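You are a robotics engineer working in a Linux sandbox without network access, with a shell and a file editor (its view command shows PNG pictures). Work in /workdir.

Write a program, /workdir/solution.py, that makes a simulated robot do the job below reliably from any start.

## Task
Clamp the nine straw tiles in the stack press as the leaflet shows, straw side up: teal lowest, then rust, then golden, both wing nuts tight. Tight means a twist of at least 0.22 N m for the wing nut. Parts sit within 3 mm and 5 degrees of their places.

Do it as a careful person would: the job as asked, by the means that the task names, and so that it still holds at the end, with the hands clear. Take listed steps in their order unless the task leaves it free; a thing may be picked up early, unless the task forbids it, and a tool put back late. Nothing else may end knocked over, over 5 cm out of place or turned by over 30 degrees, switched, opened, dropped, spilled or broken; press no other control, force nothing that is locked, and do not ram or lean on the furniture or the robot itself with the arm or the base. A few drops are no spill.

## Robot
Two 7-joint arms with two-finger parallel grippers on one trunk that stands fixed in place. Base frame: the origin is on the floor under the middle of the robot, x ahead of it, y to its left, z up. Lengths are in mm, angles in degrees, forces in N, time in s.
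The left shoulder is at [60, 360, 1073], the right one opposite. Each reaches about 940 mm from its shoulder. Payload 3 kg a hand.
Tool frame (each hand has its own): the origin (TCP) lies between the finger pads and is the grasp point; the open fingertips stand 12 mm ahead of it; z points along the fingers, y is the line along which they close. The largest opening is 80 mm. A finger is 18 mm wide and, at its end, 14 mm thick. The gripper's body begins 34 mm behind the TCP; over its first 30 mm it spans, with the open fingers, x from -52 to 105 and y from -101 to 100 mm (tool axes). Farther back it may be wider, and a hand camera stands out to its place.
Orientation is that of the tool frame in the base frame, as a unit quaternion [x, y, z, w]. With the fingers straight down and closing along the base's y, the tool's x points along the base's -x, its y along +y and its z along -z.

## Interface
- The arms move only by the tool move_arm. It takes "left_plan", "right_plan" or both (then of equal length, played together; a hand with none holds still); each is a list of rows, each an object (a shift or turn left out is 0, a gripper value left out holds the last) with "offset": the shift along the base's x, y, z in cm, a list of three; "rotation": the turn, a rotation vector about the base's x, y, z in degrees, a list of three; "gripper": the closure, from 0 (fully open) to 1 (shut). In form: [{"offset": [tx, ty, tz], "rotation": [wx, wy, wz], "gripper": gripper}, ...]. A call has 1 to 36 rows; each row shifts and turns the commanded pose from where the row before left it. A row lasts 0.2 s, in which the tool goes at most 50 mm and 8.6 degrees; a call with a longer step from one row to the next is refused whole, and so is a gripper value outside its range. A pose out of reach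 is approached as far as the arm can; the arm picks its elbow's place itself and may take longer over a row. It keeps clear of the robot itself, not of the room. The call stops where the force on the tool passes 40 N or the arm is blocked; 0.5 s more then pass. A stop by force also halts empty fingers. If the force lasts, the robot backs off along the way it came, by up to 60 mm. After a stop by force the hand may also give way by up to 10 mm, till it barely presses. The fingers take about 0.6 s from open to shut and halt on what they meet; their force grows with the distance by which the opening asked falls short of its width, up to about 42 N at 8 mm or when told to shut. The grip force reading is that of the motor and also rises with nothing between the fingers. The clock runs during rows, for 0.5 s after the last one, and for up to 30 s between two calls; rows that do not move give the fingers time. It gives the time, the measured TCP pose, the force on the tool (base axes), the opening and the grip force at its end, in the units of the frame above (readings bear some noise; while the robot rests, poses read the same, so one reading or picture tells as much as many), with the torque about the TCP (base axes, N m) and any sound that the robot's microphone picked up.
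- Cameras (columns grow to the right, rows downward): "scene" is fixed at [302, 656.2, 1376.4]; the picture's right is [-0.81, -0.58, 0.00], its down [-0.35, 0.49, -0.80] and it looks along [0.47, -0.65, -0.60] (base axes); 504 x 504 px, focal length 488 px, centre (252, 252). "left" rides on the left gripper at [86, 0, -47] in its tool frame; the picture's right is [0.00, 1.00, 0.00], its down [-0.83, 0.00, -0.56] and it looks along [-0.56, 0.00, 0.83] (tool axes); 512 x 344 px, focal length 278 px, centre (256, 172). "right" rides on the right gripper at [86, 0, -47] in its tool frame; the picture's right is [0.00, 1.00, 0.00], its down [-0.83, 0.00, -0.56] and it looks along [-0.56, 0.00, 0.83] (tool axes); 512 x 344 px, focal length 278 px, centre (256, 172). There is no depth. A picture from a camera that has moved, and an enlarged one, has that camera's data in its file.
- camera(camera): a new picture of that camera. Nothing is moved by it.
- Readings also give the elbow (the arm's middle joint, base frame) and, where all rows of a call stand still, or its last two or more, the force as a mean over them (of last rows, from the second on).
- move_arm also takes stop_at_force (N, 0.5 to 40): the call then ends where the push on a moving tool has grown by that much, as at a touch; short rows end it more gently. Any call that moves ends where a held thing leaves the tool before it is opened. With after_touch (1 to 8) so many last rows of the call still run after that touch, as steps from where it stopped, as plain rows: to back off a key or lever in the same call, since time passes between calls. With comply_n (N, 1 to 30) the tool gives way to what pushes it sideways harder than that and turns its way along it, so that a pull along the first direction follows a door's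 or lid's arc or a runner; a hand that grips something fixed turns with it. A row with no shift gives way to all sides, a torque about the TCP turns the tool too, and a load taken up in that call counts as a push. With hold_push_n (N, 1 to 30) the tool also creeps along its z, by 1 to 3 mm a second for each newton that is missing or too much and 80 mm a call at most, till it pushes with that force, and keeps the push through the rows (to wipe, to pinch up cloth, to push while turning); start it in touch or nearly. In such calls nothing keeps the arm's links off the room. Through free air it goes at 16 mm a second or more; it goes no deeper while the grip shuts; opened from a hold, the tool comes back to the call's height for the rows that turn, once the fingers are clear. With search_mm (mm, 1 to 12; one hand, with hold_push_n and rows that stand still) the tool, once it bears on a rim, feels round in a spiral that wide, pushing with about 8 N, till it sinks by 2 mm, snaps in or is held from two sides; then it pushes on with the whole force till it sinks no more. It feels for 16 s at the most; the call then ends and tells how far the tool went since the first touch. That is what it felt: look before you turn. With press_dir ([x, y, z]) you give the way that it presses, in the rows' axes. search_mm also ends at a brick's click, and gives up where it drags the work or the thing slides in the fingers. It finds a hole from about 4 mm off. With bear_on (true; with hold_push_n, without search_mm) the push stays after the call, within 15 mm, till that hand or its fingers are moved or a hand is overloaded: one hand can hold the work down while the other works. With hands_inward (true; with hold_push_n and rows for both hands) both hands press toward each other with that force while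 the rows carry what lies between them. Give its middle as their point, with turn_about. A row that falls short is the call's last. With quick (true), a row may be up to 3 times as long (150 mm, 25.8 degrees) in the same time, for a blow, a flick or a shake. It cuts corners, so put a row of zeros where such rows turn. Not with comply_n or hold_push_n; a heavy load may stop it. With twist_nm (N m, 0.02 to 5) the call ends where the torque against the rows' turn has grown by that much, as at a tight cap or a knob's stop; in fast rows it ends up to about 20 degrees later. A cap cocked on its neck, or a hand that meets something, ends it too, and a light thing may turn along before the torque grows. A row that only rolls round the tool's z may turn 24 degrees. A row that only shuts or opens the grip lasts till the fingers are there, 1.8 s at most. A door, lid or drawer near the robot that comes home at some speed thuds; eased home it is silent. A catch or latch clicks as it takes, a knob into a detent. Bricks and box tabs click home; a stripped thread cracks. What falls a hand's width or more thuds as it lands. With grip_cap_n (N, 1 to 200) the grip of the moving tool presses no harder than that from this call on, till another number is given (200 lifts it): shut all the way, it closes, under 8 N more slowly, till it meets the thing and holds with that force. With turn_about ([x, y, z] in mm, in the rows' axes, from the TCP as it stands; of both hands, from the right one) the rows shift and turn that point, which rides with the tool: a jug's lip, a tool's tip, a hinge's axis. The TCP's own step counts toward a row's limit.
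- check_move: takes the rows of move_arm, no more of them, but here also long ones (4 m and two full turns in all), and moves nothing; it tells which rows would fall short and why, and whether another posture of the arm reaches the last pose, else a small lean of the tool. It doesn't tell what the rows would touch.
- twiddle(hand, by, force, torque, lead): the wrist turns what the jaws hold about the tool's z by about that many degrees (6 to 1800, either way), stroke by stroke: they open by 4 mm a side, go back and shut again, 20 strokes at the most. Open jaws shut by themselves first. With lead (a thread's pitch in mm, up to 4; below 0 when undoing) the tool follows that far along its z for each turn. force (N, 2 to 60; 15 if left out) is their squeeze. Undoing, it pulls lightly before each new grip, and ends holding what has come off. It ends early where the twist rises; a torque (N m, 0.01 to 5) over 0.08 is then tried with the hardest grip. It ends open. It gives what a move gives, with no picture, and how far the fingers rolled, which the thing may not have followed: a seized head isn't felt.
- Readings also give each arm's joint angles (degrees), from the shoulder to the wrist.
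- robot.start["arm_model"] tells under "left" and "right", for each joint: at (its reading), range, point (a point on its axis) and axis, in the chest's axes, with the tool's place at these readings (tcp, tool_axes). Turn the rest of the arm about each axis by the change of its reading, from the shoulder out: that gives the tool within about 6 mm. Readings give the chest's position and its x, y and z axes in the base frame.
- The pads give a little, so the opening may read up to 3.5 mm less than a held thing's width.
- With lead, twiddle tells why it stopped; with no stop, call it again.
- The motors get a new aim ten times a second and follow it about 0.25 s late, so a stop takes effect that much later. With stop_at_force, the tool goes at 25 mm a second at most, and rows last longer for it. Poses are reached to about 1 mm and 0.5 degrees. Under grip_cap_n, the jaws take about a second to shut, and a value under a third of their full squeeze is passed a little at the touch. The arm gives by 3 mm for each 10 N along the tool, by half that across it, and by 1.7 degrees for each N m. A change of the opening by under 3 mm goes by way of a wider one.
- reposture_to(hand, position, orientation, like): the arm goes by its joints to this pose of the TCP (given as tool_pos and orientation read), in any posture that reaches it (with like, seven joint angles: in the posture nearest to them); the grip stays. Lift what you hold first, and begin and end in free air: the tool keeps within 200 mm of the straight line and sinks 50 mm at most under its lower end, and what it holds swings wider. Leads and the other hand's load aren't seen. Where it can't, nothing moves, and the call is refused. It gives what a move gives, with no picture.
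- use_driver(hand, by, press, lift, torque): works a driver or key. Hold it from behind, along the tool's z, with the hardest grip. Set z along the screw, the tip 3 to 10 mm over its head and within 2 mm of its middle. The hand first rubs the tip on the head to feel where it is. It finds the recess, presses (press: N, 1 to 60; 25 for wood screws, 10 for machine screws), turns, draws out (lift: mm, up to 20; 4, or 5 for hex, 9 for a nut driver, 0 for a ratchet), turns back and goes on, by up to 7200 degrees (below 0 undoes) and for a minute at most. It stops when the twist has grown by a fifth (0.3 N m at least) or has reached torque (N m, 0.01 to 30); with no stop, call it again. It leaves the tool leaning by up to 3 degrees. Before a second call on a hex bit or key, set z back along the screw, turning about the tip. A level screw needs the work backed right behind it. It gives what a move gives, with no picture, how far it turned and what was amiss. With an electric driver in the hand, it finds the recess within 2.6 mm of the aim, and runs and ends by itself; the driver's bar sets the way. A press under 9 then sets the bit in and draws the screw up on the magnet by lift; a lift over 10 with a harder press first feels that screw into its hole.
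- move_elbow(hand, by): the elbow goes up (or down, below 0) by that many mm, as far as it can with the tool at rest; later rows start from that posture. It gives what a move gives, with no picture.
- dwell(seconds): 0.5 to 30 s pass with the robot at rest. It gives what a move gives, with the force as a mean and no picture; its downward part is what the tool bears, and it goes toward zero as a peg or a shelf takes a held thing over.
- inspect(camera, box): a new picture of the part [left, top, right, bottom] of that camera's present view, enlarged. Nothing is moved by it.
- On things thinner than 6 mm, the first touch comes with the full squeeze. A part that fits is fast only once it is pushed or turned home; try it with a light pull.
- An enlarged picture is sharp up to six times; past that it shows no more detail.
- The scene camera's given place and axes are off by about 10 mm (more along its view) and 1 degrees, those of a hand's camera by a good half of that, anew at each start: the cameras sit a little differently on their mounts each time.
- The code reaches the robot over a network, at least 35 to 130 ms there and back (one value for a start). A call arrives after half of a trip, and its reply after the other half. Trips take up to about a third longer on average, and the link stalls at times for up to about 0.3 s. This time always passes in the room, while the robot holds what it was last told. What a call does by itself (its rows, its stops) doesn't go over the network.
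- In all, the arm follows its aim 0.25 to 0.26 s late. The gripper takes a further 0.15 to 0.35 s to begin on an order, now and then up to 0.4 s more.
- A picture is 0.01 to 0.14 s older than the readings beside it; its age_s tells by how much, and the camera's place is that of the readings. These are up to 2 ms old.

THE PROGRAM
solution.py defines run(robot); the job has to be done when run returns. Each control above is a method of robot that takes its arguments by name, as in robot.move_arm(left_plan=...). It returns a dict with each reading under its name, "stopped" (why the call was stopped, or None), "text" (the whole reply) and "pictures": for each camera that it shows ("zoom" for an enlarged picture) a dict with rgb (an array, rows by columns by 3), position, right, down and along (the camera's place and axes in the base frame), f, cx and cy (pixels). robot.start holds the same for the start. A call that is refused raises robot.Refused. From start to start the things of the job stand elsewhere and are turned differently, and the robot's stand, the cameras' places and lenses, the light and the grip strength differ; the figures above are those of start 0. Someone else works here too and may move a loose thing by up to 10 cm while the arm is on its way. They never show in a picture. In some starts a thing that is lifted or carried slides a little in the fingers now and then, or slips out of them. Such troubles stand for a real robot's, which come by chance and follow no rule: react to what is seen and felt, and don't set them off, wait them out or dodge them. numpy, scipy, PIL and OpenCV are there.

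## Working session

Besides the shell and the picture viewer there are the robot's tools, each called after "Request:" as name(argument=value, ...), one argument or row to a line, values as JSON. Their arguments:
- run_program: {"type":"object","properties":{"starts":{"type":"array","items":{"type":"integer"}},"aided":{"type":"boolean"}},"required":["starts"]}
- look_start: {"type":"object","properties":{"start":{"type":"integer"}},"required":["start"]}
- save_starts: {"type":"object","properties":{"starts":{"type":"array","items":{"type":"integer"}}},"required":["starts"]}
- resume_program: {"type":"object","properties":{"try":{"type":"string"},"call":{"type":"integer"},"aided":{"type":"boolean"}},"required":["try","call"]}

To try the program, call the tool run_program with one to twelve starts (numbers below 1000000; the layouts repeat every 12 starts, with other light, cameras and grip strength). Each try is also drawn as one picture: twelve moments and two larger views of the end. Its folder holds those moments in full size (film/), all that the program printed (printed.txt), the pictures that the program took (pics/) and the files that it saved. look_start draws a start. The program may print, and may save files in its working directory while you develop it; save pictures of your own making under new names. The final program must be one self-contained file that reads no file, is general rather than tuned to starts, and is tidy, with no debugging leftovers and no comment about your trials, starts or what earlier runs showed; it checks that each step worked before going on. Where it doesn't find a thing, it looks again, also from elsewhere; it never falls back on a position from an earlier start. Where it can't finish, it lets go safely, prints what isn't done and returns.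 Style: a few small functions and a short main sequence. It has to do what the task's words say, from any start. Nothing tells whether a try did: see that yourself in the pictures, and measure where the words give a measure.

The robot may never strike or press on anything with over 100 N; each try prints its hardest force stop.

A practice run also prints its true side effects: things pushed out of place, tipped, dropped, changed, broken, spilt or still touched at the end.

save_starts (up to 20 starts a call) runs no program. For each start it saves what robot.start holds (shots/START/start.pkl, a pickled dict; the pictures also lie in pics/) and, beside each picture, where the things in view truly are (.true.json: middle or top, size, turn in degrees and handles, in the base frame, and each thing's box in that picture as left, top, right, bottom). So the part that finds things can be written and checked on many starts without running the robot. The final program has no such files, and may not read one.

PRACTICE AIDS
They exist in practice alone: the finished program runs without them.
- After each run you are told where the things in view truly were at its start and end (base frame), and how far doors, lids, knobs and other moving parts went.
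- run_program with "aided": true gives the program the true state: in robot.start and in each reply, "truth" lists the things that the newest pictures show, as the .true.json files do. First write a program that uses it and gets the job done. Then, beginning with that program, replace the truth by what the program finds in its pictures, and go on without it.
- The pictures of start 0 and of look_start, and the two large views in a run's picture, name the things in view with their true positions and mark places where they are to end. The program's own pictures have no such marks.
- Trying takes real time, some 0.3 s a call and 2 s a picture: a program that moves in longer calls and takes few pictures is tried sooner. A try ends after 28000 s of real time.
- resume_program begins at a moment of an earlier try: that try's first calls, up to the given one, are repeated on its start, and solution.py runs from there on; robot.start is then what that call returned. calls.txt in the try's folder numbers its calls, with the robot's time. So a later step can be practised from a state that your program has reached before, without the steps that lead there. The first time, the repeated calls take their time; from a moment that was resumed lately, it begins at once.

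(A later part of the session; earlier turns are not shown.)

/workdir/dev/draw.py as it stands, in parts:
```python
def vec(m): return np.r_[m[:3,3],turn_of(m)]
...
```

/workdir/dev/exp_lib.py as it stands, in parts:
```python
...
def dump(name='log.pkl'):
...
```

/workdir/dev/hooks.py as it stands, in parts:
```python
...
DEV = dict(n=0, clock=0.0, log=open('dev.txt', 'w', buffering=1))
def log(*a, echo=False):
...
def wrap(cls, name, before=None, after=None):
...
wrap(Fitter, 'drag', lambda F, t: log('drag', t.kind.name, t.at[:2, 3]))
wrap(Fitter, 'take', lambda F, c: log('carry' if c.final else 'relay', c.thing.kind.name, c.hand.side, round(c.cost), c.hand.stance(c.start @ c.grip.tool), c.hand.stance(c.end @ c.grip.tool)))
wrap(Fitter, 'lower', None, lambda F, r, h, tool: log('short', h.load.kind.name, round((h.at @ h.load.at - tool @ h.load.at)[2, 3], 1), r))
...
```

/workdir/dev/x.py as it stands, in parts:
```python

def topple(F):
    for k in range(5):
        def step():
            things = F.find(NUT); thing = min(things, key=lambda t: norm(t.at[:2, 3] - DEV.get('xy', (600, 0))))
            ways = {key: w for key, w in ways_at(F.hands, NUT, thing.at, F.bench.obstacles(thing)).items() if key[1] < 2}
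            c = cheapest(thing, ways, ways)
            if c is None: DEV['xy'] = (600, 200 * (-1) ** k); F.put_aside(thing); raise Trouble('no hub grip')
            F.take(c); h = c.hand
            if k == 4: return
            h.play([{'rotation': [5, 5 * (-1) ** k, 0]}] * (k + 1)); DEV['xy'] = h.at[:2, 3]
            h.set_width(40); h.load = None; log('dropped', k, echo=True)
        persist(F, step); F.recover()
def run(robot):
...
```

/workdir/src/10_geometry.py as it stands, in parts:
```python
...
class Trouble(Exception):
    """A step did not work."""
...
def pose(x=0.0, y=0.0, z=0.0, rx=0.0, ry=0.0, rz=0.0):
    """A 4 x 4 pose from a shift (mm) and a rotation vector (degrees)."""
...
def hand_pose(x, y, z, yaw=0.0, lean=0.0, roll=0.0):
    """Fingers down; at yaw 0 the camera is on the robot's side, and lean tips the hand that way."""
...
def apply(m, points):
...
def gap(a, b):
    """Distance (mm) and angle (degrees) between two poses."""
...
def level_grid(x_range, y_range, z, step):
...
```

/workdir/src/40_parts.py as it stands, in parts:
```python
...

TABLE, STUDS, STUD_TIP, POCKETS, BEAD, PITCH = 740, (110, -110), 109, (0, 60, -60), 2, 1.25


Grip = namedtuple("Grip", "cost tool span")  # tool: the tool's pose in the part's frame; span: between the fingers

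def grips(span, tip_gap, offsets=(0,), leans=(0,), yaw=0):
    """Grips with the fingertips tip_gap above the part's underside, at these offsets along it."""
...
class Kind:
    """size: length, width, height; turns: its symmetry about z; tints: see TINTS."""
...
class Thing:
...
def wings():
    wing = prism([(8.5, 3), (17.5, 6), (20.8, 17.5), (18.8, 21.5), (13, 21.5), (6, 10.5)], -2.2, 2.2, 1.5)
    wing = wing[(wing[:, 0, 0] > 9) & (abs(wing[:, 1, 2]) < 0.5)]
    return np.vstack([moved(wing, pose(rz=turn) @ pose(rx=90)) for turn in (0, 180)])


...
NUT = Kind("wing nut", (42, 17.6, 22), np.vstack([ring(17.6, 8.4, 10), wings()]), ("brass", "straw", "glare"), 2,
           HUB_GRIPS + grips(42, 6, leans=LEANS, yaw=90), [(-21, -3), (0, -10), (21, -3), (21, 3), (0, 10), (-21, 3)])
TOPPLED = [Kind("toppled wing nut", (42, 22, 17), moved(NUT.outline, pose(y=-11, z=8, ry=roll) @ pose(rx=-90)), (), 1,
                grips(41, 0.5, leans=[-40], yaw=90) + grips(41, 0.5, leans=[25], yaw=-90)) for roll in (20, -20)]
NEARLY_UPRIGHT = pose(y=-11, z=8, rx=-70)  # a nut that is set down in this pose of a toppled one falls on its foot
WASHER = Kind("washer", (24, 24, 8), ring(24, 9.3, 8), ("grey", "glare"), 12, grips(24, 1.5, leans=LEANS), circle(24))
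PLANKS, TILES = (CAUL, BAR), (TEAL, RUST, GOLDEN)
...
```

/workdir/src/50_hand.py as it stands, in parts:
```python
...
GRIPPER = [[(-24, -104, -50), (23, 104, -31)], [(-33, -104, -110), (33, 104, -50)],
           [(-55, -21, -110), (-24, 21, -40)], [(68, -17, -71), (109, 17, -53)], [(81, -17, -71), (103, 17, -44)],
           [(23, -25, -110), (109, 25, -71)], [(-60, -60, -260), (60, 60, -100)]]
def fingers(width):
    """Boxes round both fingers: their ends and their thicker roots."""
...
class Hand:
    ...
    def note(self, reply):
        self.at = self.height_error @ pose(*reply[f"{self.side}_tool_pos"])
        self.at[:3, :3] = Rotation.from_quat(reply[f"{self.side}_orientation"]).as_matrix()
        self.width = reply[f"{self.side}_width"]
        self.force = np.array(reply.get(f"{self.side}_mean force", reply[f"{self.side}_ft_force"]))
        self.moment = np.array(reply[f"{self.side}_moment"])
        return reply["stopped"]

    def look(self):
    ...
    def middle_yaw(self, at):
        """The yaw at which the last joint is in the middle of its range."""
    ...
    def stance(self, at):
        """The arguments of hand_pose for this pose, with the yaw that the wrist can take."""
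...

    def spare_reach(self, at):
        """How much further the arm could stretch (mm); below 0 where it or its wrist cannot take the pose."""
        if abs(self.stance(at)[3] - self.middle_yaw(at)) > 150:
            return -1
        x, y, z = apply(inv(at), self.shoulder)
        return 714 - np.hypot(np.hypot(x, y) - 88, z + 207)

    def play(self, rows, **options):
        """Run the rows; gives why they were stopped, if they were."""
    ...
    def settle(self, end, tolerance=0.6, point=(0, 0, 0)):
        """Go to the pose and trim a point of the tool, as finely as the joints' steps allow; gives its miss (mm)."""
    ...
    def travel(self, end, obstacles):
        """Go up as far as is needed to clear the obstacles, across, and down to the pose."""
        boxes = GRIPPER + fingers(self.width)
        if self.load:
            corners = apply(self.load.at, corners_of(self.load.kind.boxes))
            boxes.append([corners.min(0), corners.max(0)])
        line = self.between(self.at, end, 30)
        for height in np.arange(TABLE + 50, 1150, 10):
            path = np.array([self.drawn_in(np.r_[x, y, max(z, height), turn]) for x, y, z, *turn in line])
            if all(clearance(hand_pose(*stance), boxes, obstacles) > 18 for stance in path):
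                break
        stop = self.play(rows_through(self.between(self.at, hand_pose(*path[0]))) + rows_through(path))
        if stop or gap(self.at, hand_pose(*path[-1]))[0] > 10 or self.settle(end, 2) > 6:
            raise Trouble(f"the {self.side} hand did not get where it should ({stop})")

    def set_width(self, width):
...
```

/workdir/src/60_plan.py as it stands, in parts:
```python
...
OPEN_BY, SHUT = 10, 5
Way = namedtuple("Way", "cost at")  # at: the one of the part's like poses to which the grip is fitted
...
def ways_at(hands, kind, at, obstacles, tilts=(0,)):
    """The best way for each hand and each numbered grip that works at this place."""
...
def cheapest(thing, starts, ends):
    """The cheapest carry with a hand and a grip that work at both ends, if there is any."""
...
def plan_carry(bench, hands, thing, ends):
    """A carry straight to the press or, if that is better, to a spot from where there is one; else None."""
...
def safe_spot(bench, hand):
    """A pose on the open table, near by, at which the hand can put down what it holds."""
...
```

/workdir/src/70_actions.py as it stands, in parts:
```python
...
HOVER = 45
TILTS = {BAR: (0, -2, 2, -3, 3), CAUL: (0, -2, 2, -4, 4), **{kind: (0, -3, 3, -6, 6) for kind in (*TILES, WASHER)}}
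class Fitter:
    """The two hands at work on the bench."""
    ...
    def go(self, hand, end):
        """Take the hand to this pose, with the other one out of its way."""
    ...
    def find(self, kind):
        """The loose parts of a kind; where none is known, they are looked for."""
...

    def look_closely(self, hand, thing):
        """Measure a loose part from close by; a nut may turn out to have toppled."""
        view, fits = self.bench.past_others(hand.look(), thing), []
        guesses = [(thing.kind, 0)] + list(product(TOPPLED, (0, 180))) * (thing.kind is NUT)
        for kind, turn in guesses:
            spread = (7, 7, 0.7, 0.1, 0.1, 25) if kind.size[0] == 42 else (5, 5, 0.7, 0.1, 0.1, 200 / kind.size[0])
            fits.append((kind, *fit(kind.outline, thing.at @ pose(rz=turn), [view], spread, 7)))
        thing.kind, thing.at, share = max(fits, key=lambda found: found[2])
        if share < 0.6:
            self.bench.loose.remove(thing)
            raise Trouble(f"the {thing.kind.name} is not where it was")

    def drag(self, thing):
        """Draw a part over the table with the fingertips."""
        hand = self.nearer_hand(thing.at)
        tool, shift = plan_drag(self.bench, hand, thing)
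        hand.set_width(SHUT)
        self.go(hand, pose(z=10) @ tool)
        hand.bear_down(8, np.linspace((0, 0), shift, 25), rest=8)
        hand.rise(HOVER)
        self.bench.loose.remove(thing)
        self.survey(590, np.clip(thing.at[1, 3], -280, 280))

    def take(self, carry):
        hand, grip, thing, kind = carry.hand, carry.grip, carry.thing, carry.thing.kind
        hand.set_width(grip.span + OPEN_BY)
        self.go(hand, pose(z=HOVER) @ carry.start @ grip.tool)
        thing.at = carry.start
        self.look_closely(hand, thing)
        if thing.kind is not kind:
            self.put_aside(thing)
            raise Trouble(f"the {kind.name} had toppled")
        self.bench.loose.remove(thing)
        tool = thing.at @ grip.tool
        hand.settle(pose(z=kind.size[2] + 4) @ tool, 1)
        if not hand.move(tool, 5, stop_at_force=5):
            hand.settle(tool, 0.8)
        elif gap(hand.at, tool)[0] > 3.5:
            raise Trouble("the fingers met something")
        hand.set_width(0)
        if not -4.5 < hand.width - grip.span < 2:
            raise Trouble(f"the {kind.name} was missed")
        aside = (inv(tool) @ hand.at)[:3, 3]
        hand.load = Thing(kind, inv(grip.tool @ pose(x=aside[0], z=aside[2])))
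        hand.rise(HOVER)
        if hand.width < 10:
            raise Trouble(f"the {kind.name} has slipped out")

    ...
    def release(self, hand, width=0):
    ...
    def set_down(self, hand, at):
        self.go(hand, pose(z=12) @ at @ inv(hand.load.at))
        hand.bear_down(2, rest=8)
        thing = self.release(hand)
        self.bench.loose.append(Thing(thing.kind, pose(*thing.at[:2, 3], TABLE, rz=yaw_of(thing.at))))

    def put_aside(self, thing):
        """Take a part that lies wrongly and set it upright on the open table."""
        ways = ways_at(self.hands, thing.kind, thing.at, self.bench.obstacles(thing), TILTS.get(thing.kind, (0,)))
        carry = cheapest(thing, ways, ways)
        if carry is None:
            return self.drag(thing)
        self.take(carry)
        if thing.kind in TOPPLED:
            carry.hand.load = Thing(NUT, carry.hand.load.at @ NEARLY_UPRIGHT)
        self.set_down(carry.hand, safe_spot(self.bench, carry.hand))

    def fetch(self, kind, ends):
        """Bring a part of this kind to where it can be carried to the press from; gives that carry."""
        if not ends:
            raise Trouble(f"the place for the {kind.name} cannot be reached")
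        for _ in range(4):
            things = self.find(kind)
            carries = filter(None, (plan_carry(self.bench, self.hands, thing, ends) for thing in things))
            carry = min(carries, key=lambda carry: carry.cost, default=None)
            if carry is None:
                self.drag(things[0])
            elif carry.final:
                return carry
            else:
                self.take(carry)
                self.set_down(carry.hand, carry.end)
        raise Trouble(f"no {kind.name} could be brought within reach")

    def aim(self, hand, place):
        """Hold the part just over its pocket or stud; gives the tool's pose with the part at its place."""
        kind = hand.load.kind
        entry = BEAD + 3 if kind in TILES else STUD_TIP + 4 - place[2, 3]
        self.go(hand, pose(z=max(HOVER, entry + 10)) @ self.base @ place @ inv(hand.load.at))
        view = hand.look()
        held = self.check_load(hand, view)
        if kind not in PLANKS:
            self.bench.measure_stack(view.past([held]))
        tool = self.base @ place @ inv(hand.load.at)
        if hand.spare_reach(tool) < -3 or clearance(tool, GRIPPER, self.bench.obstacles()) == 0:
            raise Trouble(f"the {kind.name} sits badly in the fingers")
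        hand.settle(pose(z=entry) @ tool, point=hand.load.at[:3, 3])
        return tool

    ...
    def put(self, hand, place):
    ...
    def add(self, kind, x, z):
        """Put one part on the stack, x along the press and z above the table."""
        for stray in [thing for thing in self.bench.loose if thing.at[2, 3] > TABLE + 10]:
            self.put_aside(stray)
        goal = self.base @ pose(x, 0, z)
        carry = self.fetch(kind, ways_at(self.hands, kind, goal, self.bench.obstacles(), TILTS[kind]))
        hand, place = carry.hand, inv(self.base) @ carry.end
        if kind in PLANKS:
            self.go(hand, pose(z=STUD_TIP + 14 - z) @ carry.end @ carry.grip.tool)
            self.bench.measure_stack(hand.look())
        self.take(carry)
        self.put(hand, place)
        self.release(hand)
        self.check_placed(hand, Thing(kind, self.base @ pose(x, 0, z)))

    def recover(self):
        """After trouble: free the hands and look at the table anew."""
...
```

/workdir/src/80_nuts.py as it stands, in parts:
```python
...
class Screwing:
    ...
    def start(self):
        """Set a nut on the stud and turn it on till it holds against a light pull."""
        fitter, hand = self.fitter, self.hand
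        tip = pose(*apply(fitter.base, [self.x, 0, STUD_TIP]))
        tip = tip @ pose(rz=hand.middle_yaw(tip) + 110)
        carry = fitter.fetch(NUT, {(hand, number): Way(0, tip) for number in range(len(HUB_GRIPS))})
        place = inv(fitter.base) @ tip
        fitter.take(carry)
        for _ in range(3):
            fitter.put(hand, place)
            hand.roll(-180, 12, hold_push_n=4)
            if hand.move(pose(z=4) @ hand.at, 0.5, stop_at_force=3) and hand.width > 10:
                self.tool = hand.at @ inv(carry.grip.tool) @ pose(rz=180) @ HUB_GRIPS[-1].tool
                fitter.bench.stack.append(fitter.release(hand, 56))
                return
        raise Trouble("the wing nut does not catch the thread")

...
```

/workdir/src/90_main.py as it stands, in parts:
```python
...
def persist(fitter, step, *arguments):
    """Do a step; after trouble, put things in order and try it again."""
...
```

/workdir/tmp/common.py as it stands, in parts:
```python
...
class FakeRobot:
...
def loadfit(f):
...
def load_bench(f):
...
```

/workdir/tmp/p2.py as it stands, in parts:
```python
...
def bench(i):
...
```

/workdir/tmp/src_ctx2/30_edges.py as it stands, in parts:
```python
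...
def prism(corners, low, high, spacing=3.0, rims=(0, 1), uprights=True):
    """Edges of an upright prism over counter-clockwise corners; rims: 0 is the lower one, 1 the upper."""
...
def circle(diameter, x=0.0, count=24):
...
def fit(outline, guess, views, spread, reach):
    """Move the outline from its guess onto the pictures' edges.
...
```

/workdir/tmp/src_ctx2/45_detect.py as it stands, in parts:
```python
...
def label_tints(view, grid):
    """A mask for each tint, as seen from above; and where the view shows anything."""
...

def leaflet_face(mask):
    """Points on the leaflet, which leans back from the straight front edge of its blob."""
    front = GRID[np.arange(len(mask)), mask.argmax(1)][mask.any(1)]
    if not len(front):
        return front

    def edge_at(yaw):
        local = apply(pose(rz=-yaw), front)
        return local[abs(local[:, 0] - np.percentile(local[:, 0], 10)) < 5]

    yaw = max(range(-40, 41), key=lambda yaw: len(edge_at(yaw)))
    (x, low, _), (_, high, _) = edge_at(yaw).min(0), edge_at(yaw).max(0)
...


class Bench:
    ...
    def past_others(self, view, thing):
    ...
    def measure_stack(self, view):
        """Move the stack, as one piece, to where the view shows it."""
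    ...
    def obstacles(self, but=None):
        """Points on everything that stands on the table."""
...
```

```bash
cd /workdir && python3 - <<'EOF'
p='src/40_parts.py';s=open(p).read()
a=s.index("TOPPLED = [");b=s.index("WASHER = Kind(")
s=s[:a]+s[b:]
s=s.replace("    wing = prism([(8.5, 3), (17.5, 6), (20.8, 17.5), (18.8, 21.5), (13, 21.5), (6, 10.5)], -2.2, 2.2, 1.5)\n","    wing = prism(WING, -2.2, 2.2, 1.5)\n")
s=s.replace("(0, 60, -60), 2, 1.25\n\n\nGrip","(0, 60, -60), 2, 1.25\nWING = [(8.5, 3), (17.5, 6), (20.8, 17.5), (18.8, 21.5), (13, 21.5), (6, 10.5)]\n\nGrip")
s+='''
# A toppled nut has its wings towards +y. Its first two grips lean so far that the hand can tip it nearly upright.
TOPPLED = Kind("toppled wing nut", (42, 24, 18), None, (), 1,
               [grip for yaw, lean in [(90, -46), (-90, 31), (90, 0), (-90, 0)] for grip in grips(41, 0.5, [0], [lean], yaw)])
NEARLY_UPRIGHT = pose(y=-11, z=10, rx=-82)
NUT_SOLIDS = [[(x, y, z - 11) for x, y in circle(17.6) for z in (0, 10)],
              *([(side * x, y, z - 11) for x, z in WING for y in (-2.2, 2.2)] for side in (1, -1))]
NUT_RESTS = [(NUT, pose(z=11)), (TOPPLED, pose(z=7.5, rx=-122)),
             *((TOPPLED, pose(z=8.8, rx=-7) @ pose(ry=roll) @ pose(rx=-90)) for roll in (18, -18))]
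'''
open(p,'w').write(s)

p='src/45_detect.py';s=open(p).read()
s=s.replace('''def leaflet_face(''','''def match_nut(view, guess):
    """How the nut near the guess rests, going by its silhouette: its kind, its pose and how well that matches."""
    x, y, z = guess[:3, 3]
    grid, eye = level_grid((x - 45, x + 45), (y - 45, y + 45), z + 8, 0.5), view.camera[:3, 3]
    masks, seen = label_tints(view, grid)
    _, labels = cv2.connectedComponents(np.uint8(masks["brass"] | masks["straw"]))
    blob = labels == np.bincount(labels[60:120, 60:120].ravel(), minlength=2)[1:].argmax() + 1

    def silhouette(at):
        mask = np.zeros(blob.shape, np.uint8)
        for solid in NUT_SOLIDS:
            rays = apply(at, solid) - eye
            cells = (eye + rays * (z + 8 - eye[2]) / rays[:, 2:] - grid[0, 0])[:, :2] / 0.5
            cv2.fillConvexPoly(mask, cv2.convexHull(np.int32(16 * cells)), 1, shift=4)
        return (mask > 0) & seen

    matches = [(NUT, guess, 0.0)]
    for (kind, rest), turn in product(NUT_RESTS, range(-90, 270, 4)):
        at = guess @ pose(rz=turn)
        shape = silhouette(at @ rest)
        if turn < 360 / kind.turns - 90 and blob.any() and shape.any():
            at = pose(*grid[blob].mean(0) - grid[shape].mean(0)) @ at
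            shape = silhouette(at @ rest)
            matches.append((kind, at, (shape & blob).sum() / (shape | blob).sum()))
    return max(matches, key=lambda match: match[2])


def leaflet_face(''')
open(p,'w').write(s)

p='src/50_hand.py';s=open(p).read()
s=s.replace('''        if abs(self.stance(at)[3] - self.middle_yaw(at)) > 150:
            return -1
''','''        if abs(self.stance(at)[3] - self.middle_yaw(at)) > 150 or self.wrist_bend(at) < -10:
            return -1
''')
s=s.replace('''    def spare_reach(self''','''    def wrist_bend(self, at):
        """The angle from the forearm down to the tool, in the arm's upright plane and with the elbow up."""
        outward = (at[:3, 3] - self.shoulder) * [1, 1, 0]
        plane = np.array([outward / norm(outward), (0, 0, 1)])
        along, wrist = plane @ at[:3, 2], plane @ (apply(at, [0, 0, -207]) - self.shoulder)
        wrist += 88 * along[::-1] * [1, -1] / norm(along)
        elbow = np.arccos(min(1, (393 ** 2 - 327 ** 2 + wrist @ wrist) / (2 * 393 * norm(wrist))))
        return np.degrees(np.arctan2(*wrist[::-1]) - elbow - np.arctan2(*along[::-1]))

    def spare_reach(self''')
s=s.replace('''        self.moment = np.array(reply[f"{self.side}_moment"])
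''','''        self.moment, self.elbow = np.array(reply[f"{self.side}_moment"]), reply[f"{self.side}_elbow"]
''')
s=s.replace('''        boxes = GRIPPER + fingers(self.width)
''','''        if self.elbow[1] * self.sign > 410:
            self.note(self.robot.move_elbow(hand=self.side, by=100))
        boxes = GRIPPER + fingers(self.width)
''')
open(p,'w').write(s)

p='src/70_actions.py';s=open(p).read()
a=s.index("    def look_closely");b=s.index("    def drag(self")
s=s[:a]+s[b:]
a=s.index("    def take(self");b=s.index("        hand.settle(pose(z=kind.size[2] + 4)")
s=s[:a]+'''    def approach(self, carry):
        """Hover over a loose part and measure it; tells whether it lies as the carry expects."""
        hand, thing, kind = carry.hand, carry.thing, carry.thing.kind
        hand.set_width(carry.grip.span + OPEN_BY)
        self.go(hand, pose(z=HOVER) @ carry.start @ carry.grip.tool)
        view, thing.at = self.bench.past_others(hand.look(), thing), carry.start
        if kind in (NUT, TOPPLED):
            thing.kind, thing.at, share = match_nut(view, thing.at)
        if thing.kind is not TOPPLED:
            thing.at, share = fit(thing.kind.outline, thing.at, [view], (5, 5, 0.7, 0.1, 0.1, 200 / kind.size[0]), 7)
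        if share < 0.6:
            self.bench.loose.remove(thing)
            raise Trouble(f"the {kind.name} is not where it was")
        distance, angle = gap(carry.start, thing.at)
        return thing.kind is kind and distance < 12 and angle < 15

    def take(self, carry):
        hand, grip, thing, kind = carry.hand, carry.grip, carry.thing, carry.thing.kind
        self.bench.loose.remove(thing)
        tool = thing.at @ grip.tool
'''+s[b:]
a=s.index("    def put_aside");b=s.index("    def aim(")
s=s[:a]+'''    def put_aside(self, thing):
        """Take a part off the press and lay it on the open table."""
        ways = ways_at(self.hands, thing.kind, thing.at, self.bench.obstacles(thing), TILTS[thing.kind])
        carry = cheapest(thing, ways, ways)
        if carry is None or not self.approach(carry):
            raise Trouble(f"the {thing.kind.name} cannot be taken off the press")
        self.take(carry)
        self.set_down(carry.hand, safe_spot(self.bench, carry.hand))

    def stand_up_nut(self):
        hand = self.fetch(TOPPLED, {key: Way(0, None) for key in product(self.hands, (0, 1))}).hand
        hand.load = Thing(NUT, hand.load.at @ NEARLY_UPRIGHT)
        self.set_down(hand, safe_spot(self.bench, hand))

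    def fetch(self, kind, ends):
        """Take a part of this kind in a grip that suits one of the ends; gives that carry."""
        if not ends:
            raise Trouble(f"the place for the {kind.name} cannot be reached")
        for _ in range(8):
            things = self.find(kind)
            carries = filter(None, (plan_carry(self.bench, self.hands, thing, ends) for thing in things))
            carry = min(carries, key=lambda carry: carry.cost, default=None)
            if carry and carry.final and kind in PLANKS:
                self.preview(carry)
            if carry is None:
                self.drag(things[0])
            elif self.approach(carry):
                self.take(carry)
                if carry.final:
                    return carry
                self.set_down(carry.hand, carry.end)
            elif kind is NUT and carry.thing.kind is TOPPLED:
                self.stand_up_nut()
        raise Trouble(f"no {kind.name} could be taken")

    def preview(self, carry):
        """Measure the press from where the hand will hold a plank, since that will hide it."""
        self.go(carry.hand, pose(z=TABLE + STUD_TIP + 14 - carry.end[2, 3]) @ carry.end @ carry.grip.tool)
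        self.bench.measure_stack(carry.hand.look())

'''+s[b:]
a=s.index("        goal = self.base @ pose(x, 0, z)");b=s.index("        self.release(hand)\n        self.check_placed")
s=s[:a]+'''        base = self.base
        carry = self.fetch(kind, ways_at(self.hands, kind, base @ pose(x, 0, z), self.bench.obstacles(), TILTS[kind]))
        hand = carry.hand
        self.put(hand, inv(base) @ carry.end)
'''+s[b:]
open(p,'w').write(s)
p='src/80_nuts.py';s=open(p).read()
s=s.replace("        fitter.take(carry)\n","")
open(p,'w').write(s)

s=open('dev/x.py').read()
a=s.index("def topple");b=s.index("def run")
s=s[:a]+'''def topple(F):
    for k in range(5):
        def step():
            if 'xy' in DEV:
                nuts = sorted(F.find(NUT), key=lambda t: norm(t.at[:2, 3] - DEV['xy'])); log('nuts', [t.at[:2, 3] for t in nuts])
                F.bench.loose = [t for t in F.bench.loose if t not in nuts[1:]] + [Thing(WASHER, t.at) for t in nuts[1:]]
            c = F.fetch(NUT, {key: Way(0, None) for key in product(F.hands, (0, 1))}); h = c.hand
            if k == 4: return
            h.play([{'rotation': [5, 5 * (-1) ** k, 0]}] * k + [{}]); DEV['xy'] = h.at[:2, 3]
            h.set_width(40); h.load = None; log('dropped', k)
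        persist(F, step); F.recover()
'''+s[b:]
open('dev/x.py','w').write(s)
p='dev/hooks.py';s=open(p).read()
s=s.replace("c.hand.stance(c.end @ c.grip.tool)))","c.hand.stance(c.end @ c.grip.tool) if c.end is not None else ''))")
s+='''_match0 = match_nut
def match_nut(view, guess):
    r = _match0(view, guess); DEV['n'] += 1; log('  match', DEV['n'], r[0].name, vec(r[1]), '%.2f' % r[2])
    pickle.dump((None, guess, [(v.rgb, v.f, v.centre, v.camera, v.blockers) for v in [view]], 0, 0, r[1], r[2], 'match'), open('fit%03d.pkl' % DEV['n'], 'wb'))
    return r
wrap(Fitter, 'stand_up_nut', lambda F: log('stand up'))
'''
open(p,'w').write(s)
EOF
dev/build.sh dev/hooks.py dev/x.py; python3 - <<'EOF'
exec(open('/workdir/tmp/common.py').read())
for f in ['runs/016_start0/fit130.pkl','runs/016_start0/fit134.pkl','runs/016_start11/fit169.pkl','runs/016_start0/fit121.pkl','runs/016_start3/fit083.pkl','runs/016_start3/fit086.pkl','runs/016_start3/fit122.pkl']:
    o,g,vs,sp,re,at,sh,who=loadfit(f);t0=time.time();k,a,sh=match_nut(vs[0],g);print(k.name,vec(a),round(sh,2),vec(inv(at)@a),round(time.time()-t0,1))
F=Fitter(FakeRobot(0));h=F.right
print([round(h.wrist_bend(hand_pose(*s))) for s in [(402,-359,962,0,0,0),(658,-236,772,66,25,0),(600,-200,755,0,46,0),(600,-200,755,0,31,0),(600,-200,755,0,-51,0)]])
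F.bench=b=load_bench('runs/016_start0/state.pkl')
for yaw in range(0,360,45):
    t=Thing(TOPPLED,pose(640,-30,740,rz=yaw));b.loose=[t];c=plan_carry(b,F.hands,t,{key: Way(0, None) for key in product(F.hands, (0, 1))})
    if c.final:
        c.hand.load=Thing(NUT,inv(c.grip.tool)@NEARLY_UPRIGHT);c.hand.width=41;b.loose=[];e=safe_spot(b,c.hand)@inv(c.hand.load.at)
    else: e=c.end@c.grip.tool
    print(yaw,c.final,c.hand.side,c.hand.stance(c.start@c.grip.tool).round(),c.hand.stance(e).round())
EOF
```

```text
1294 solution.py
toppled wing nut [ 810.38 -208.22  739.86    0.     -0.    -79.9 ] 0.94 [  -1.42   -3.11    0.04   -0.      0.   -178.44] 0.6
toppled wing nut [ 810.64 -208.18  739.88    0.     -0.    -79.1 ] 0.94 [  -1.77   -2.39   -0.03    0.      0.   -172.68] 0.5
toppled wing nut [ 661.4  -146.68  740.02    0.     -0.     57.18] 0.94 [ 0.68  3.7  -0.05 -0.    0.   19.77] 0.6
wing nut [ 778.69 -210.1   739.82   -0.     -0.     85.57] 0.9 [-0.21 -0.22 -0.58  0.    0.   -1.49] 0.5
wing nut [619.82 -46.69 739.98   0.    -0.   -90.46] 0.84 [ 0.4  -0.58 -0.38  0.01  0.01  1.68] 0.7
wing nut [665.86 -22.48 739.97   0.    -0.   -72.53] 0.86 [ 0.1   1.07 -0.48 -0.   -0.    2.74] 0.8
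wing nut [ 689.11 -210.3   739.9    -0.     -0.     81.08] 0.89 [-0.55 -0.25 -0.44  0.01  0.    1.84] 0.5
[55, 17, -35, -12, 110]
0 True left [640. -24. 755. -90.  31.   0.] [603. 210. 758.  -3. -51.  -0.]
45 True left [636. -26. 755. -45.  31.  -0.] [603. 210. 758.  -3. -51.  -0.]
90 True right [634. -30. 755.   0.  31.  -0.] [ 603. -300.  758.   -3.  -51.   -0.]
135 True right [636. -34. 755.  45.  31.  -0.] [ 603. -300.  758.   -3.  -51.   -0.]
180 False right [640. -30. 752.  90.  -0.  -0.] [660. -60. 752.  -3.  -0.  -0.]
225 False right [640. -30. 752. 135.  -0.  -0.] [660. -60. 752.  -3.  -0.  -0.]
270 False right [640. -30. 752.  -0.  -0.  -0.] [600. -30. 752. 177.  -0.  -0.]
315 False left [ 640.  -30.  752. -135.   -0.   -0.] [630.   0. 752.  -3.  -0.  -0.]
```

```bash
cd /workdir && wc -l src/* dev/* solution.py && cat dev/x.py && cat dev/hooks.py && cat dev/build.sh
```

```text
    75 src/10_geometry.py
    71 src/20_view.py
   113 src/30_edges.py
   100 src/40_parts.py
   177 src/45_detect.py
   184 src/50_hand.py
   125 src/60_plan.py
   247 src/70_actions.py
    58 src/80_nuts.py
    23 src/90_main.py
     2 dev/build.sh
    13 dev/draw.py
    20 dev/e1.py
    20 dev/e2.py
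    31 dev/e3.py
    17 dev/e4.py
    41 dev/e5.py
    23 dev/e6.py
    16 dev/e7.py
    34 dev/exp_lib.py
    74 dev/hooks.py
    47 dev/x.py
     8 dev/y.py
  1294 solution.py
  2813 total

def topple(F):
    for k in range(5):
        def step():
            if 'xy' in DEV:
                nuts = sorted(F.find(NUT), key=lambda t: norm(t.at[:2, 3] - DEV['xy'])); log('nuts', [t.at[:2, 3] for t in nuts])
                F.bench.loose = [t for t in F.bench.loose if t not in nuts[1:]] + [Thing(WASHER, t.at) for t in nuts[1:]]
            c = F.fetch(NUT, {key: Way(0, None) for key in product(F.hands, (0, 1))}); h = c.hand
            if k == 4: return
            h.play([{'rotation': [5, 5 * (-1) ** k, 0]}] * k + [{}]); DEV['xy'] = h.at[:2, 3]
            h.set_width(40); h.load = None; log('dropped', k)
        persist(F, step); F.recover()
def run(robot):
    n = int(os.getcwd().split('start')[-1])
    F = Fitter(robot); b = F.bench
    try:
        for h in F.hands:
            F.calibrate(h); F.survey(590, 280 * h.sign)
        if n >= 120: return topple(F)
        for layer in layers(): persist(F, F.add, *layer)
        save_state(F)
        SS = [Screwing(F, x) for x in STUDS]
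        for S in SS:
            persist(F, S.start)
            for k in range(8):
                if S.turn(6, 0.1): log('early stop', k, echo=True)
            S.leave()
        for k in range(6):
            done = []
            for S in SS:
                log('T', time.strftime('%X')); done.append(S.turn(6 if n % 2 else 3, 0.08)); h = S.hand
                log('round', k, h.side, done[-1], 'yaw %.0f' % (h.stance(h.at)[3] - h.middle_yaw(h.at)), 'level %.1f' % (S.tool[2, 3] - 755), 'Mz', h.moment[2], 'w', h.width); S.leave()
            if all(done): break
        for top in (0.2, 0.35, 0.35) + ((0.7, 1.2) if n == 0 else ()):
            for S in SS:
                h = S.hand; S.grip(); curve = []; y0 = h.stance(h.at)[3]
                for i in range(90):
                    if h.stance(h.at)[3] < h.middle_yaw(h.at) - 140:
                        S.note(); S.grip(); y0 += 180
                    h.play([{'rotation': [0, 0, -2]}, {}, {}]); curve.append((round(y0 - h.stance(h.at)[3]), h.moment[2].item()))
                    if abs(h.moment[2]) > top: break
                log(h.side[0], ' '.join('%d:%.2f' % c for c in curve[:-1:1 + len(curve) // 8] + curve[-1:]), 'w', h.width)
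                S.note(); h.set_width(56); h.look(); S.leave()
        F.park(h)
    except Trouble as t:
        log('GAVE UP', echo=True)
    log('elbow', DEV['elbow'], echo=True)


# ---- dev hooks
import pickle, time, sys, os
exec(open('/workdir/dev/draw.py').read())
np.set_printoptions(precision=1, suppress=True, linewidth=200)
DEV = dict(n=0, clock=0.0, log=open('dev.txt', 'w', buffering=1))
def log(*a, echo=False):
    print('%6.1f' % DEV['clock'], *a, file=DEV['log'])
    if echo: print('%6.1f' % DEV['clock'], *a)
def caller(skip=('play', 'move', 'settle', 'travel', 'go', 'rise', 'roll', 'bear_down', '_play', '_fit', 'wrapped', 'set_width', '<listcomp>', '<genexpr>')):
    f = sys._getframe(2); last = ''
    while f.f_code.co_name in skip: last = f.f_code.co_name; f = f.f_back
    return f.f_code.co_name + '.' + last
_note0, _play0, _fit0 = Hand.note, Hand.play, fit
def _note(self, reply):
    DEV['clock'] = reply.get('clock', DEV['clock']); self.reply = reply
    t = reply.get('text', '').lower()
    for w in ('crack', 'thud', 'click', 'sound', 'heard'):
        if w in t and DEV['clock'] > 0: log('SOUND', t[max(0, t.index(w) - 40):t.index(w) + 60].replace('\n', ' ')); break
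    return _note0(self, reply)
def _play(self, rows, **o):
    t0 = time.time()
    stop = _play0(self, rows, **o)
    if time.time() - t0 > 15: log('SLOW', round(time.time() - t0), caller())
    log(self.side[0], caller(), len(rows), o or '', self.stance(self.at), 'w', self.width, 'F', self.force, 'M', self.moment.round(2).tolist(), 'q', np.int32(self.reply[self.side+'_joint angles']), 'el', np.int32(self.reply[self.side+'_elbow']), (stop or '')[:150])
    if self.side == 'right': DEV['elbow'] = min(DEV.get('elbow', 0), self.reply['right_elbow'][1])
    return stop
def _fit(outline, guess, views, spread, reach, *a, **k):
    at, share = _fit0(outline, guess, views, spread, reach, *a, **k)
    who = caller()
    if not who.startswith('detect'):
        DEV['n'] += 1
        log('  fit', DEV['n'], who, 'change', vec(inv(guess) @ at).round(2).tolist(), 'share %.2f' % share, 'at', vec(at))
        cv2.imwrite('fit%03d.jpg' % DEV['n'], draw(views[0], outline, at, sc=2)[..., ::-1], [1, 85])
        pickle.dump((outline, guess, [(v.rgb, v.f, v.centre, v.camera, v.blockers) for v in views], spread, reach, at, share, who), open('fit%03d.pkl' % DEV['n'], 'wb'))
    return at, share
Hand.note, Hand.play, fit = _note, _play, _fit
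def _trouble(self, *a):
    Exception.__init__(self, *a); DEV['troubles'] = DEV.get('troubles', 0) + 1; log('TROUBLE', str(a[0])[:150], echo=DEV['troubles'] < 7)
Trouble.__init__ = _trouble
def wrap(cls, name, before=None, after=None):
    f = getattr(cls, name)
    def wrapped(self, *a, **k):
        if before: before(self, *a)
        r = f(self, *a, **k)
        if after: after(self, r, *a)
        return r
    setattr(cls, name, wrapped)
wrap(Fitter, 'drag', lambda F, t: log('drag', t.kind.name, t.at[:2, 3]))
wrap(Fitter, 'take', lambda F, c: log('carry' if c.final else 'relay', c.thing.kind.name, c.hand.side, round(c.cost), c.hand.stance(c.start @ c.grip.tool), c.hand.stance(c.end @ c.grip.tool) if c.end is not None else ''))
wrap(Fitter, 'lower', None, lambda F, r, h, tool: log('short', h.load.kind.name, round((h.at @ h.load.at - tool @ h.load.at)[2, 3], 1), r))
def _step(F, k, x, z):
    save_state(F, 'state_%d_%d.pkl' % (z, x)); log('STEP', z, x)
wrap(Fitter, 'add', _step)
def save_state(F, name='state.pkl'):
    b = F.bench; T = lambda ts: [(t.kind.name, t.at) for t in ts]
    pickle.dump((T(b.stack), T(b.loose), b.clutter, b.leaflet, [(h.mount_error, T([h.load] if h.load else []), h.height_error) for h in F.hands]), open(name, 'wb'))
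def load_state(F, name):
    K = {k.name: k for k in (BASE,) + LOOSE}; T = lambda ts: [Thing(K[n], a) for n, a in ts]; b = F.bench
    s, l, b.clutter, b.leaflet, hs = pickle.load(open(name, 'rb')); b.stack, b.loose = T(s), T(l)
    for h, (e, ld, he) in zip(F.hands, hs): h.mount_error = e; h.load = (T(ld) or [None])[0]; h.height_error = he
wrap(Hand, 'walled_in', None, lambda h, r, way: log('walled', r))
def truth_of(F, h, name, place):
    T = h.robot.camera(camera=h.side).get('truth', [])
    T = [t for t in T if name in t['name']]
    if not T: return None
    t = min(T, key=lambda t: norm(np.array(t['centre']) - place)); return np.array(t['centre']) - place, t['yaw'], t['tilt']
_match0 = match_nut
def match_nut(view, guess):
    r = _match0(view, guess); DEV['n'] += 1; log('  match', DEV['n'], r[0].name, vec(r[1]), '%.2f' % r[2])
    pickle.dump((None, guess, [(v.rgb, v.f, v.centre, v.camera, v.blockers) for v in [view]], 0, 0, r[1], r[2], 'match'), open('fit%03d.pkl' % DEV['n'], 'wb'))
    return r
wrap(Fitter, 'stand_up_nut', lambda F: log('stand up'))
#!/bin/bash
cd /workdir; cat src/[0-9]*.py "$@" > solution.py; python3 -m py_compile solution.py && wc -l solution.py
```

```bash
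cd /workdir && cat src/10_geometry.py src/50_hand.py
```

```text
"""Loads the stack press: teal tiles, caul, rust tiles, caul, golden tiles, bar, washers, wing nuts."""
from collections import namedtuple
from copy import copy
from itertools import islice, product

import cv2
import numpy as np
from numpy.linalg import inv, norm
from scipy.ndimage import gaussian_filter1d
from scipy.optimize import least_squares
from scipy.spatial.transform import Rotation


class Trouble(Exception):
    """A step did not work."""


# ---------------------------------------------------------------- geometry

def pose(x=0.0, y=0.0, z=0.0, rx=0.0, ry=0.0, rz=0.0):
    """A 4 x 4 pose from a shift (mm) and a rotation vector (degrees)."""
    m = np.eye(4)
    m[:3, :3] = Rotation.from_rotvec([rx, ry, rz], degrees=True).as_matrix()
    m[:3, 3] = x, y, z
    return m


def hand_pose(x, y, z, yaw=0.0, lean=0.0, roll=0.0):
    """Fingers down; at yaw 0 the camera is on the robot's side, and lean tips the hand that way."""
    return pose(x, y, z, rz=yaw) @ pose(ry=180 - lean) @ pose(rx=roll)


def apply(m, points):
    return np.asarray(points, float) @ m[:3, :3].T + m[:3, 3]


def turn_of(m):
    return Rotation.from_matrix(m[:3, :3]).as_rotvec(degrees=True)


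def yaw_of(m):
    return np.degrees(np.arctan2(m[1, 0], m[0, 0]))


def tilt_of(m):
    return np.degrees(np.arccos(np.clip(m[2, 2], -1, 1)))


def gap(a, b):
    """Distance (mm) and angle (degrees) between two poses."""
    return norm(a[:3, 3] - b[:3, 3]), norm(turn_of(inv(a) @ b))


def level_grid(x_range, y_range, z, step):
    x, y = np.meshgrid(np.arange(*x_range, step), np.arange(*y_range, step))
    return np.dstack([x, y, np.full(x.shape, z)]).astype(float)


def hidden(eye, points, frame, box):
    """Which points are hidden from the eye by a box (two corners, in the given frame)."""
    eye, points = apply(inv(frame), eye), apply(inv(frame), points)
    hits = (np.array(box)[:, None] - eye) / (points.reshape(-1, 3) - eye + 1e-9)
    enter, leave = hits.min(0).max(-1), hits.max(0).min(-1)
    return ((enter < leave) & (enter < 1) & (leave > 0)).reshape(points.shape[:-1])


def corners_of(boxes):
    return np.array([corner for box in boxes for corner in product(*np.transpose(box))])


def distance_to(boxes, points):
    """The least distance between some boxes (two corners each) and some points."""
    boxes = np.array(boxes, float)
    beyond = np.maximum(np.maximum(boxes[:, :1] - points, points - boxes[:, 1:]), 0)
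    return np.sqrt((beyond ** 2).sum(-1).min(initial=1e6))


# ---------------------------------------------------------------- the hands

# The gripper behind its fingers, as boxes in the tool frame: body (two), lug, camera (two), its mount, wrist.
GRIPPER = [[(-24, -104, -50), (23, 104, -31)], [(-33, -104, -110), (33, 104, -50)],
           [(-55, -21, -110), (-24, 21, -40)], [(68, -17, -71), (109, 17, -53)], [(81, -17, -71), (103, 17, -44)],
           [(23, -25, -110), (109, 25, -71)], [(-60, -60, -260), (60, 60, -100)]]


def fingers(width):
    """Boxes round both fingers: their ends and their thicker roots."""
    right = np.array([[(-9, width / 2, -12), (9, width / 2 + 14, 12)],
                      [(-11, width / 2, -34), (11, width / 2 + 26, -12)]])
    return [*right, *np.sort(right * [1, -1, 1], axis=1)]


def clearance(at, boxes, points):
    """How far boxes that ride with the tool stay from the points, with the tool at this pose."""
    local = apply(inv(at), points)
    boxes = np.array(boxes, float)
    near = ((local > boxes.min((0, 1)) - 30) & (local < boxes.max((0, 1)) + 30)).all(1)
    return distance_to(boxes, local[near])


class Hand:
    """One arm with its gripper and camera. load is the held part, with its pose in the tool frame."""

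    def __init__(self, robot, side):
        self.robot, self.side, self.sign = robot, side, {"left": 1, "right": -1}[side]
        self.shoulder = np.add(robot.start["chest position"], robot.start["arm_model"][side]["point"][0])
        self.mount_error, self.height_error, self.load = np.eye(4), np.eye(4), None
        self.note(robot.start)

    def note(self, reply):
        self.at = self.height_error @ pose(*reply[f"{self.side}_tool_pos"])
        self.at[:3, :3] = Rotation.from_quat(reply[f"{self.side}_orientation"]).as_matrix()
        self.width = reply[f"{self.side}_width"]
        self.force = np.array(reply.get(f"{self.side}_mean force", reply[f"{self.side}_ft_force"]))
        self.moment, self.elbow = np.array(reply[f"{self.side}_moment"]), reply[f"{self.side}_elbow"]
        return reply["stopped"]

    def look(self):
        picture = self.robot.camera(camera=self.side)["pictures"][self.side]
        view = View(picture, [(self.at, box + [[-2], [2]]) for box in fingers(self.width + 2)])
        view.camera = self.height_error @ view.stated @ self.mount_error
        return view

    def middle_yaw(self, at):
        """The yaw at which the last joint is in the middle of its range."""
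        x, y, _ = at[:3, 3] - self.shoulder
        return np.degrees(np.arctan2(y, x)) - 45 * self.sign

    def stance(self, at):
        """The arguments of hand_pose for this pose, with the yaw that the wrist can take."""
        yaw, lean, roll = Rotation.from_matrix(at[:3, :3] * [-1, 1, -1]).as_euler("ZYX", degrees=True)
        middle = self.middle_yaw(at)
        return np.array([*at[:3, 3], (yaw - middle + 180) % 360 - 180 + middle, -lean, -roll])

    def wrist_bend(self, at):
        """The angle from the forearm down to the tool, in the arm's upright plane and with the elbow up."""
        outward = (at[:3, 3] - self.shoulder) * [1, 1, 0]
        plane = np.array([outward / norm(outward), (0, 0, 1)])
        along, wrist = plane @ at[:3, 2], plane @ (apply(at, [0, 0, -207]) - self.shoulder)
        wrist += 88 * along[::-1] * [1, -1] / norm(along)
        elbow = np.arccos(min(1, (393 ** 2 - 327 ** 2 + wrist @ wrist) / (2 * 393 * norm(wrist))))
        return np.degrees(np.arctan2(*wrist[::-1]) - elbow - np.arctan2(*along[::-1]))

    def spare_reach(self, at):
        """How much further the arm could stretch (mm); below 0 where it or its wrist cannot take the pose."""
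        if abs(self.stance(at)[3] - self.middle_yaw(at)) > 150 or self.wrist_bend(at) < -10:
            return -1
        x, y, z = apply(inv(at), self.shoulder)
        return 714 - np.hypot(np.hypot(x, y) - 88, z + 207)

    def play(self, rows, **options):
        """Run the rows; gives why they were stopped, if they were."""
        for first in range(0, len(rows), 36):
            stop = self.note(self.robot.move_arm(**{f"{self.side}_plan": rows[first:first + 36]}, **options))
            if stop:
                return stop
        return None

    def between(self, start, end, step=40):
        a, b = self.stance(start), self.stance(end)
        return np.linspace(a, b, 2 + int(max(norm((b - a)[:3]) / step, norm((b - a)[3:]) / 7)))

    def move(self, end, step=40, **options):
        return self.play(rows_through(self.between(self.at, end, step)), **options)

    def settle(self, end, tolerance=0.6, point=(0, 0, 0)):
        """Go to the pose and trim a point of the tool, as finely as the joints' steps allow; gives its miss (mm)."""
        for _ in range(6):
            miss = apply(end, point) - apply(self.at, point)
            if gap(self.at, end)[1] > 0.5 or norm(miss) > 20:
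                stop = self.move(end, 25)
            elif norm(miss * [1, 1, 0.6]) > tolerance:
                stop = self.play([{"offset": (miss / 10).tolist()}, {}, {}])
            else:
                break
            if stop:
                raise Trouble(f"the {self.side} hand was stopped ({stop})")
        return norm(apply(end, point) - apply(self.at, point))

    def rise(self, height):
        return self.move(pose(z=height) @ self.at, 15)

    def bear_down(self, force, path=(), rest=3, **options):
        """Press down lightly while following a level path (mm, from where the hand is)."""
        steps = np.diff([(0, 0), *path], axis=0) / 10
        rows = [{}] * rest + [{"offset": [x, y, 0]} for x, y in steps.tolist()] + [{}] * 2
        return self.play(rows, hold_push_n=force, press_dir=[0, 0, -1], **options)

    def feel_in(self):
        """Feel round till the held part sits in its pocket or on its stud; tells whether it does."""
        return "sank" in (self.bear_down(4, search_mm=4) or "")

    def walled_in(self, way):
        """Whether the held tile meets a wall on both sides, along this level direction; it ends at the wall ahead."""
        pushes = []
        for shift in (-3.5, 7):
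            self.bear_down(4, np.linspace((0, 0), shift * way, 7), rest=0)
            pushes.append(self.force[:2] @ way)
        walled = pushes[0] - pushes[1] > 9
        self.bear_down(4, [way * (0.15 * pushes[1] if walled else -3.5)], rest=0)
        return walled

    def seat(self):
        """Stir the held tile till it sits in its pocket, against the wall at its lowest edge; tells whether it does."""
        ways = [axis[:2] * (1 if axis[2] < 0 else -1) for axis in (self.at @ self.load.at)[:3, :2].T]
        for width in (3.6, 5, 6.4):
            self.bear_down(4, [*circle(width - 1.2, count=9), *circle(width, count=11), (0, 0)], rest=7)
            if all(self.walled_in(way) for way in ways):
                return True
        return False

    def wriggle_down(self):
        """Sink by a centimetre in small circles and swings, then give way to what pushes from the side."""
        force, moment, count = self.force, self.moment, np.arange(34)
        swell = np.minimum(1, np.minimum(count, count[::-1]) / 3)
        path = np.zeros((len(count), 6))
        path[:, :4] = np.c_[1.5 * swell * np.cos(count * np.pi / 4), 1.5 * swell * np.sin(count * np.pi / 4),
                            -count / 3, 0.7 * swell * np.sin(count * np.pi / 3)]
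        if not self.play(rows_through(self.stance(self.at) + path), stop_at_force=15):
            x, y, _ = np.clip(0.04 * (self.force - force), -0.2, 0.2).tolist()
            turn = float(np.clip(2.5 * (self.moment - moment)[2], -1, 1))
            self.play([{"offset": [x, y, 0], "rotation": [0, 0, turn]}, {}, {}])

    def roll(self, angle, step, **options):
        """Turn about the upright by this many degrees, in rows of about step degrees."""
        count = int(np.ceil(abs(angle) / step))
        return self.play([{"rotation": [0, 0, angle / count]}] * count + [{}] * 2, **options)

    def drawn_in(self, stance):
        """The stance, brought as much nearer to the shoulder as its reach asks."""
        inward = np.r_[self.shoulder[:2] - stance[:2], 0, 0, 0, 0]
        return stance + inward / norm(inward) * 1.2 * max(0, -self.spare_reach(hand_pose(*stance)))

    def travel(self, end, obstacles):
        """Go up as far as is needed to clear the obstacles, across, and down to the pose."""
        if self.elbow[1] * self.sign > 410:
            self.note(self.robot.move_elbow(hand=self.side, by=100))
        boxes = GRIPPER + fingers(self.width)
        if self.load:
            corners = apply(self.load.at, corners_of(self.load.kind.boxes))
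            boxes.append([corners.min(0), corners.max(0)])
        line = self.between(self.at, end, 30)
        for height in np.arange(TABLE + 50, 1150, 10):
            path = np.array([self.drawn_in(np.r_[x, y, max(z, height), turn]) for x, y, z, *turn in line])
            if all(clearance(hand_pose(*stance), boxes, obstacles) > 18 for stance in path):
                break
        stop = self.play(rows_through(self.between(self.at, hand_pose(*path[0]))) + rows_through(path))
        if stop or gap(self.at, hand_pose(*path[-1]))[0] > 10 or self.settle(end, 2) > 6:
            raise Trouble(f"the {self.side} hand did not get where it should ({stop})")

    def set_width(self, width):
        self.play([{"gripper": float(np.clip(1 - width / 80, 0, 1))}] + [{}] * 3)


def rows_through(stances):
    """Rows from stance to stance, and a rest at the end."""
    poses = [hand_pose(*stance) for stance in stances]
    return [{"offset": ((b - a)[:3, 3] / 10).tolist(), "rotation": turn_of(b @ inv(a)).tolist()}
            for a, b in zip(poses, poses[1:])] + [{}] * 2
```

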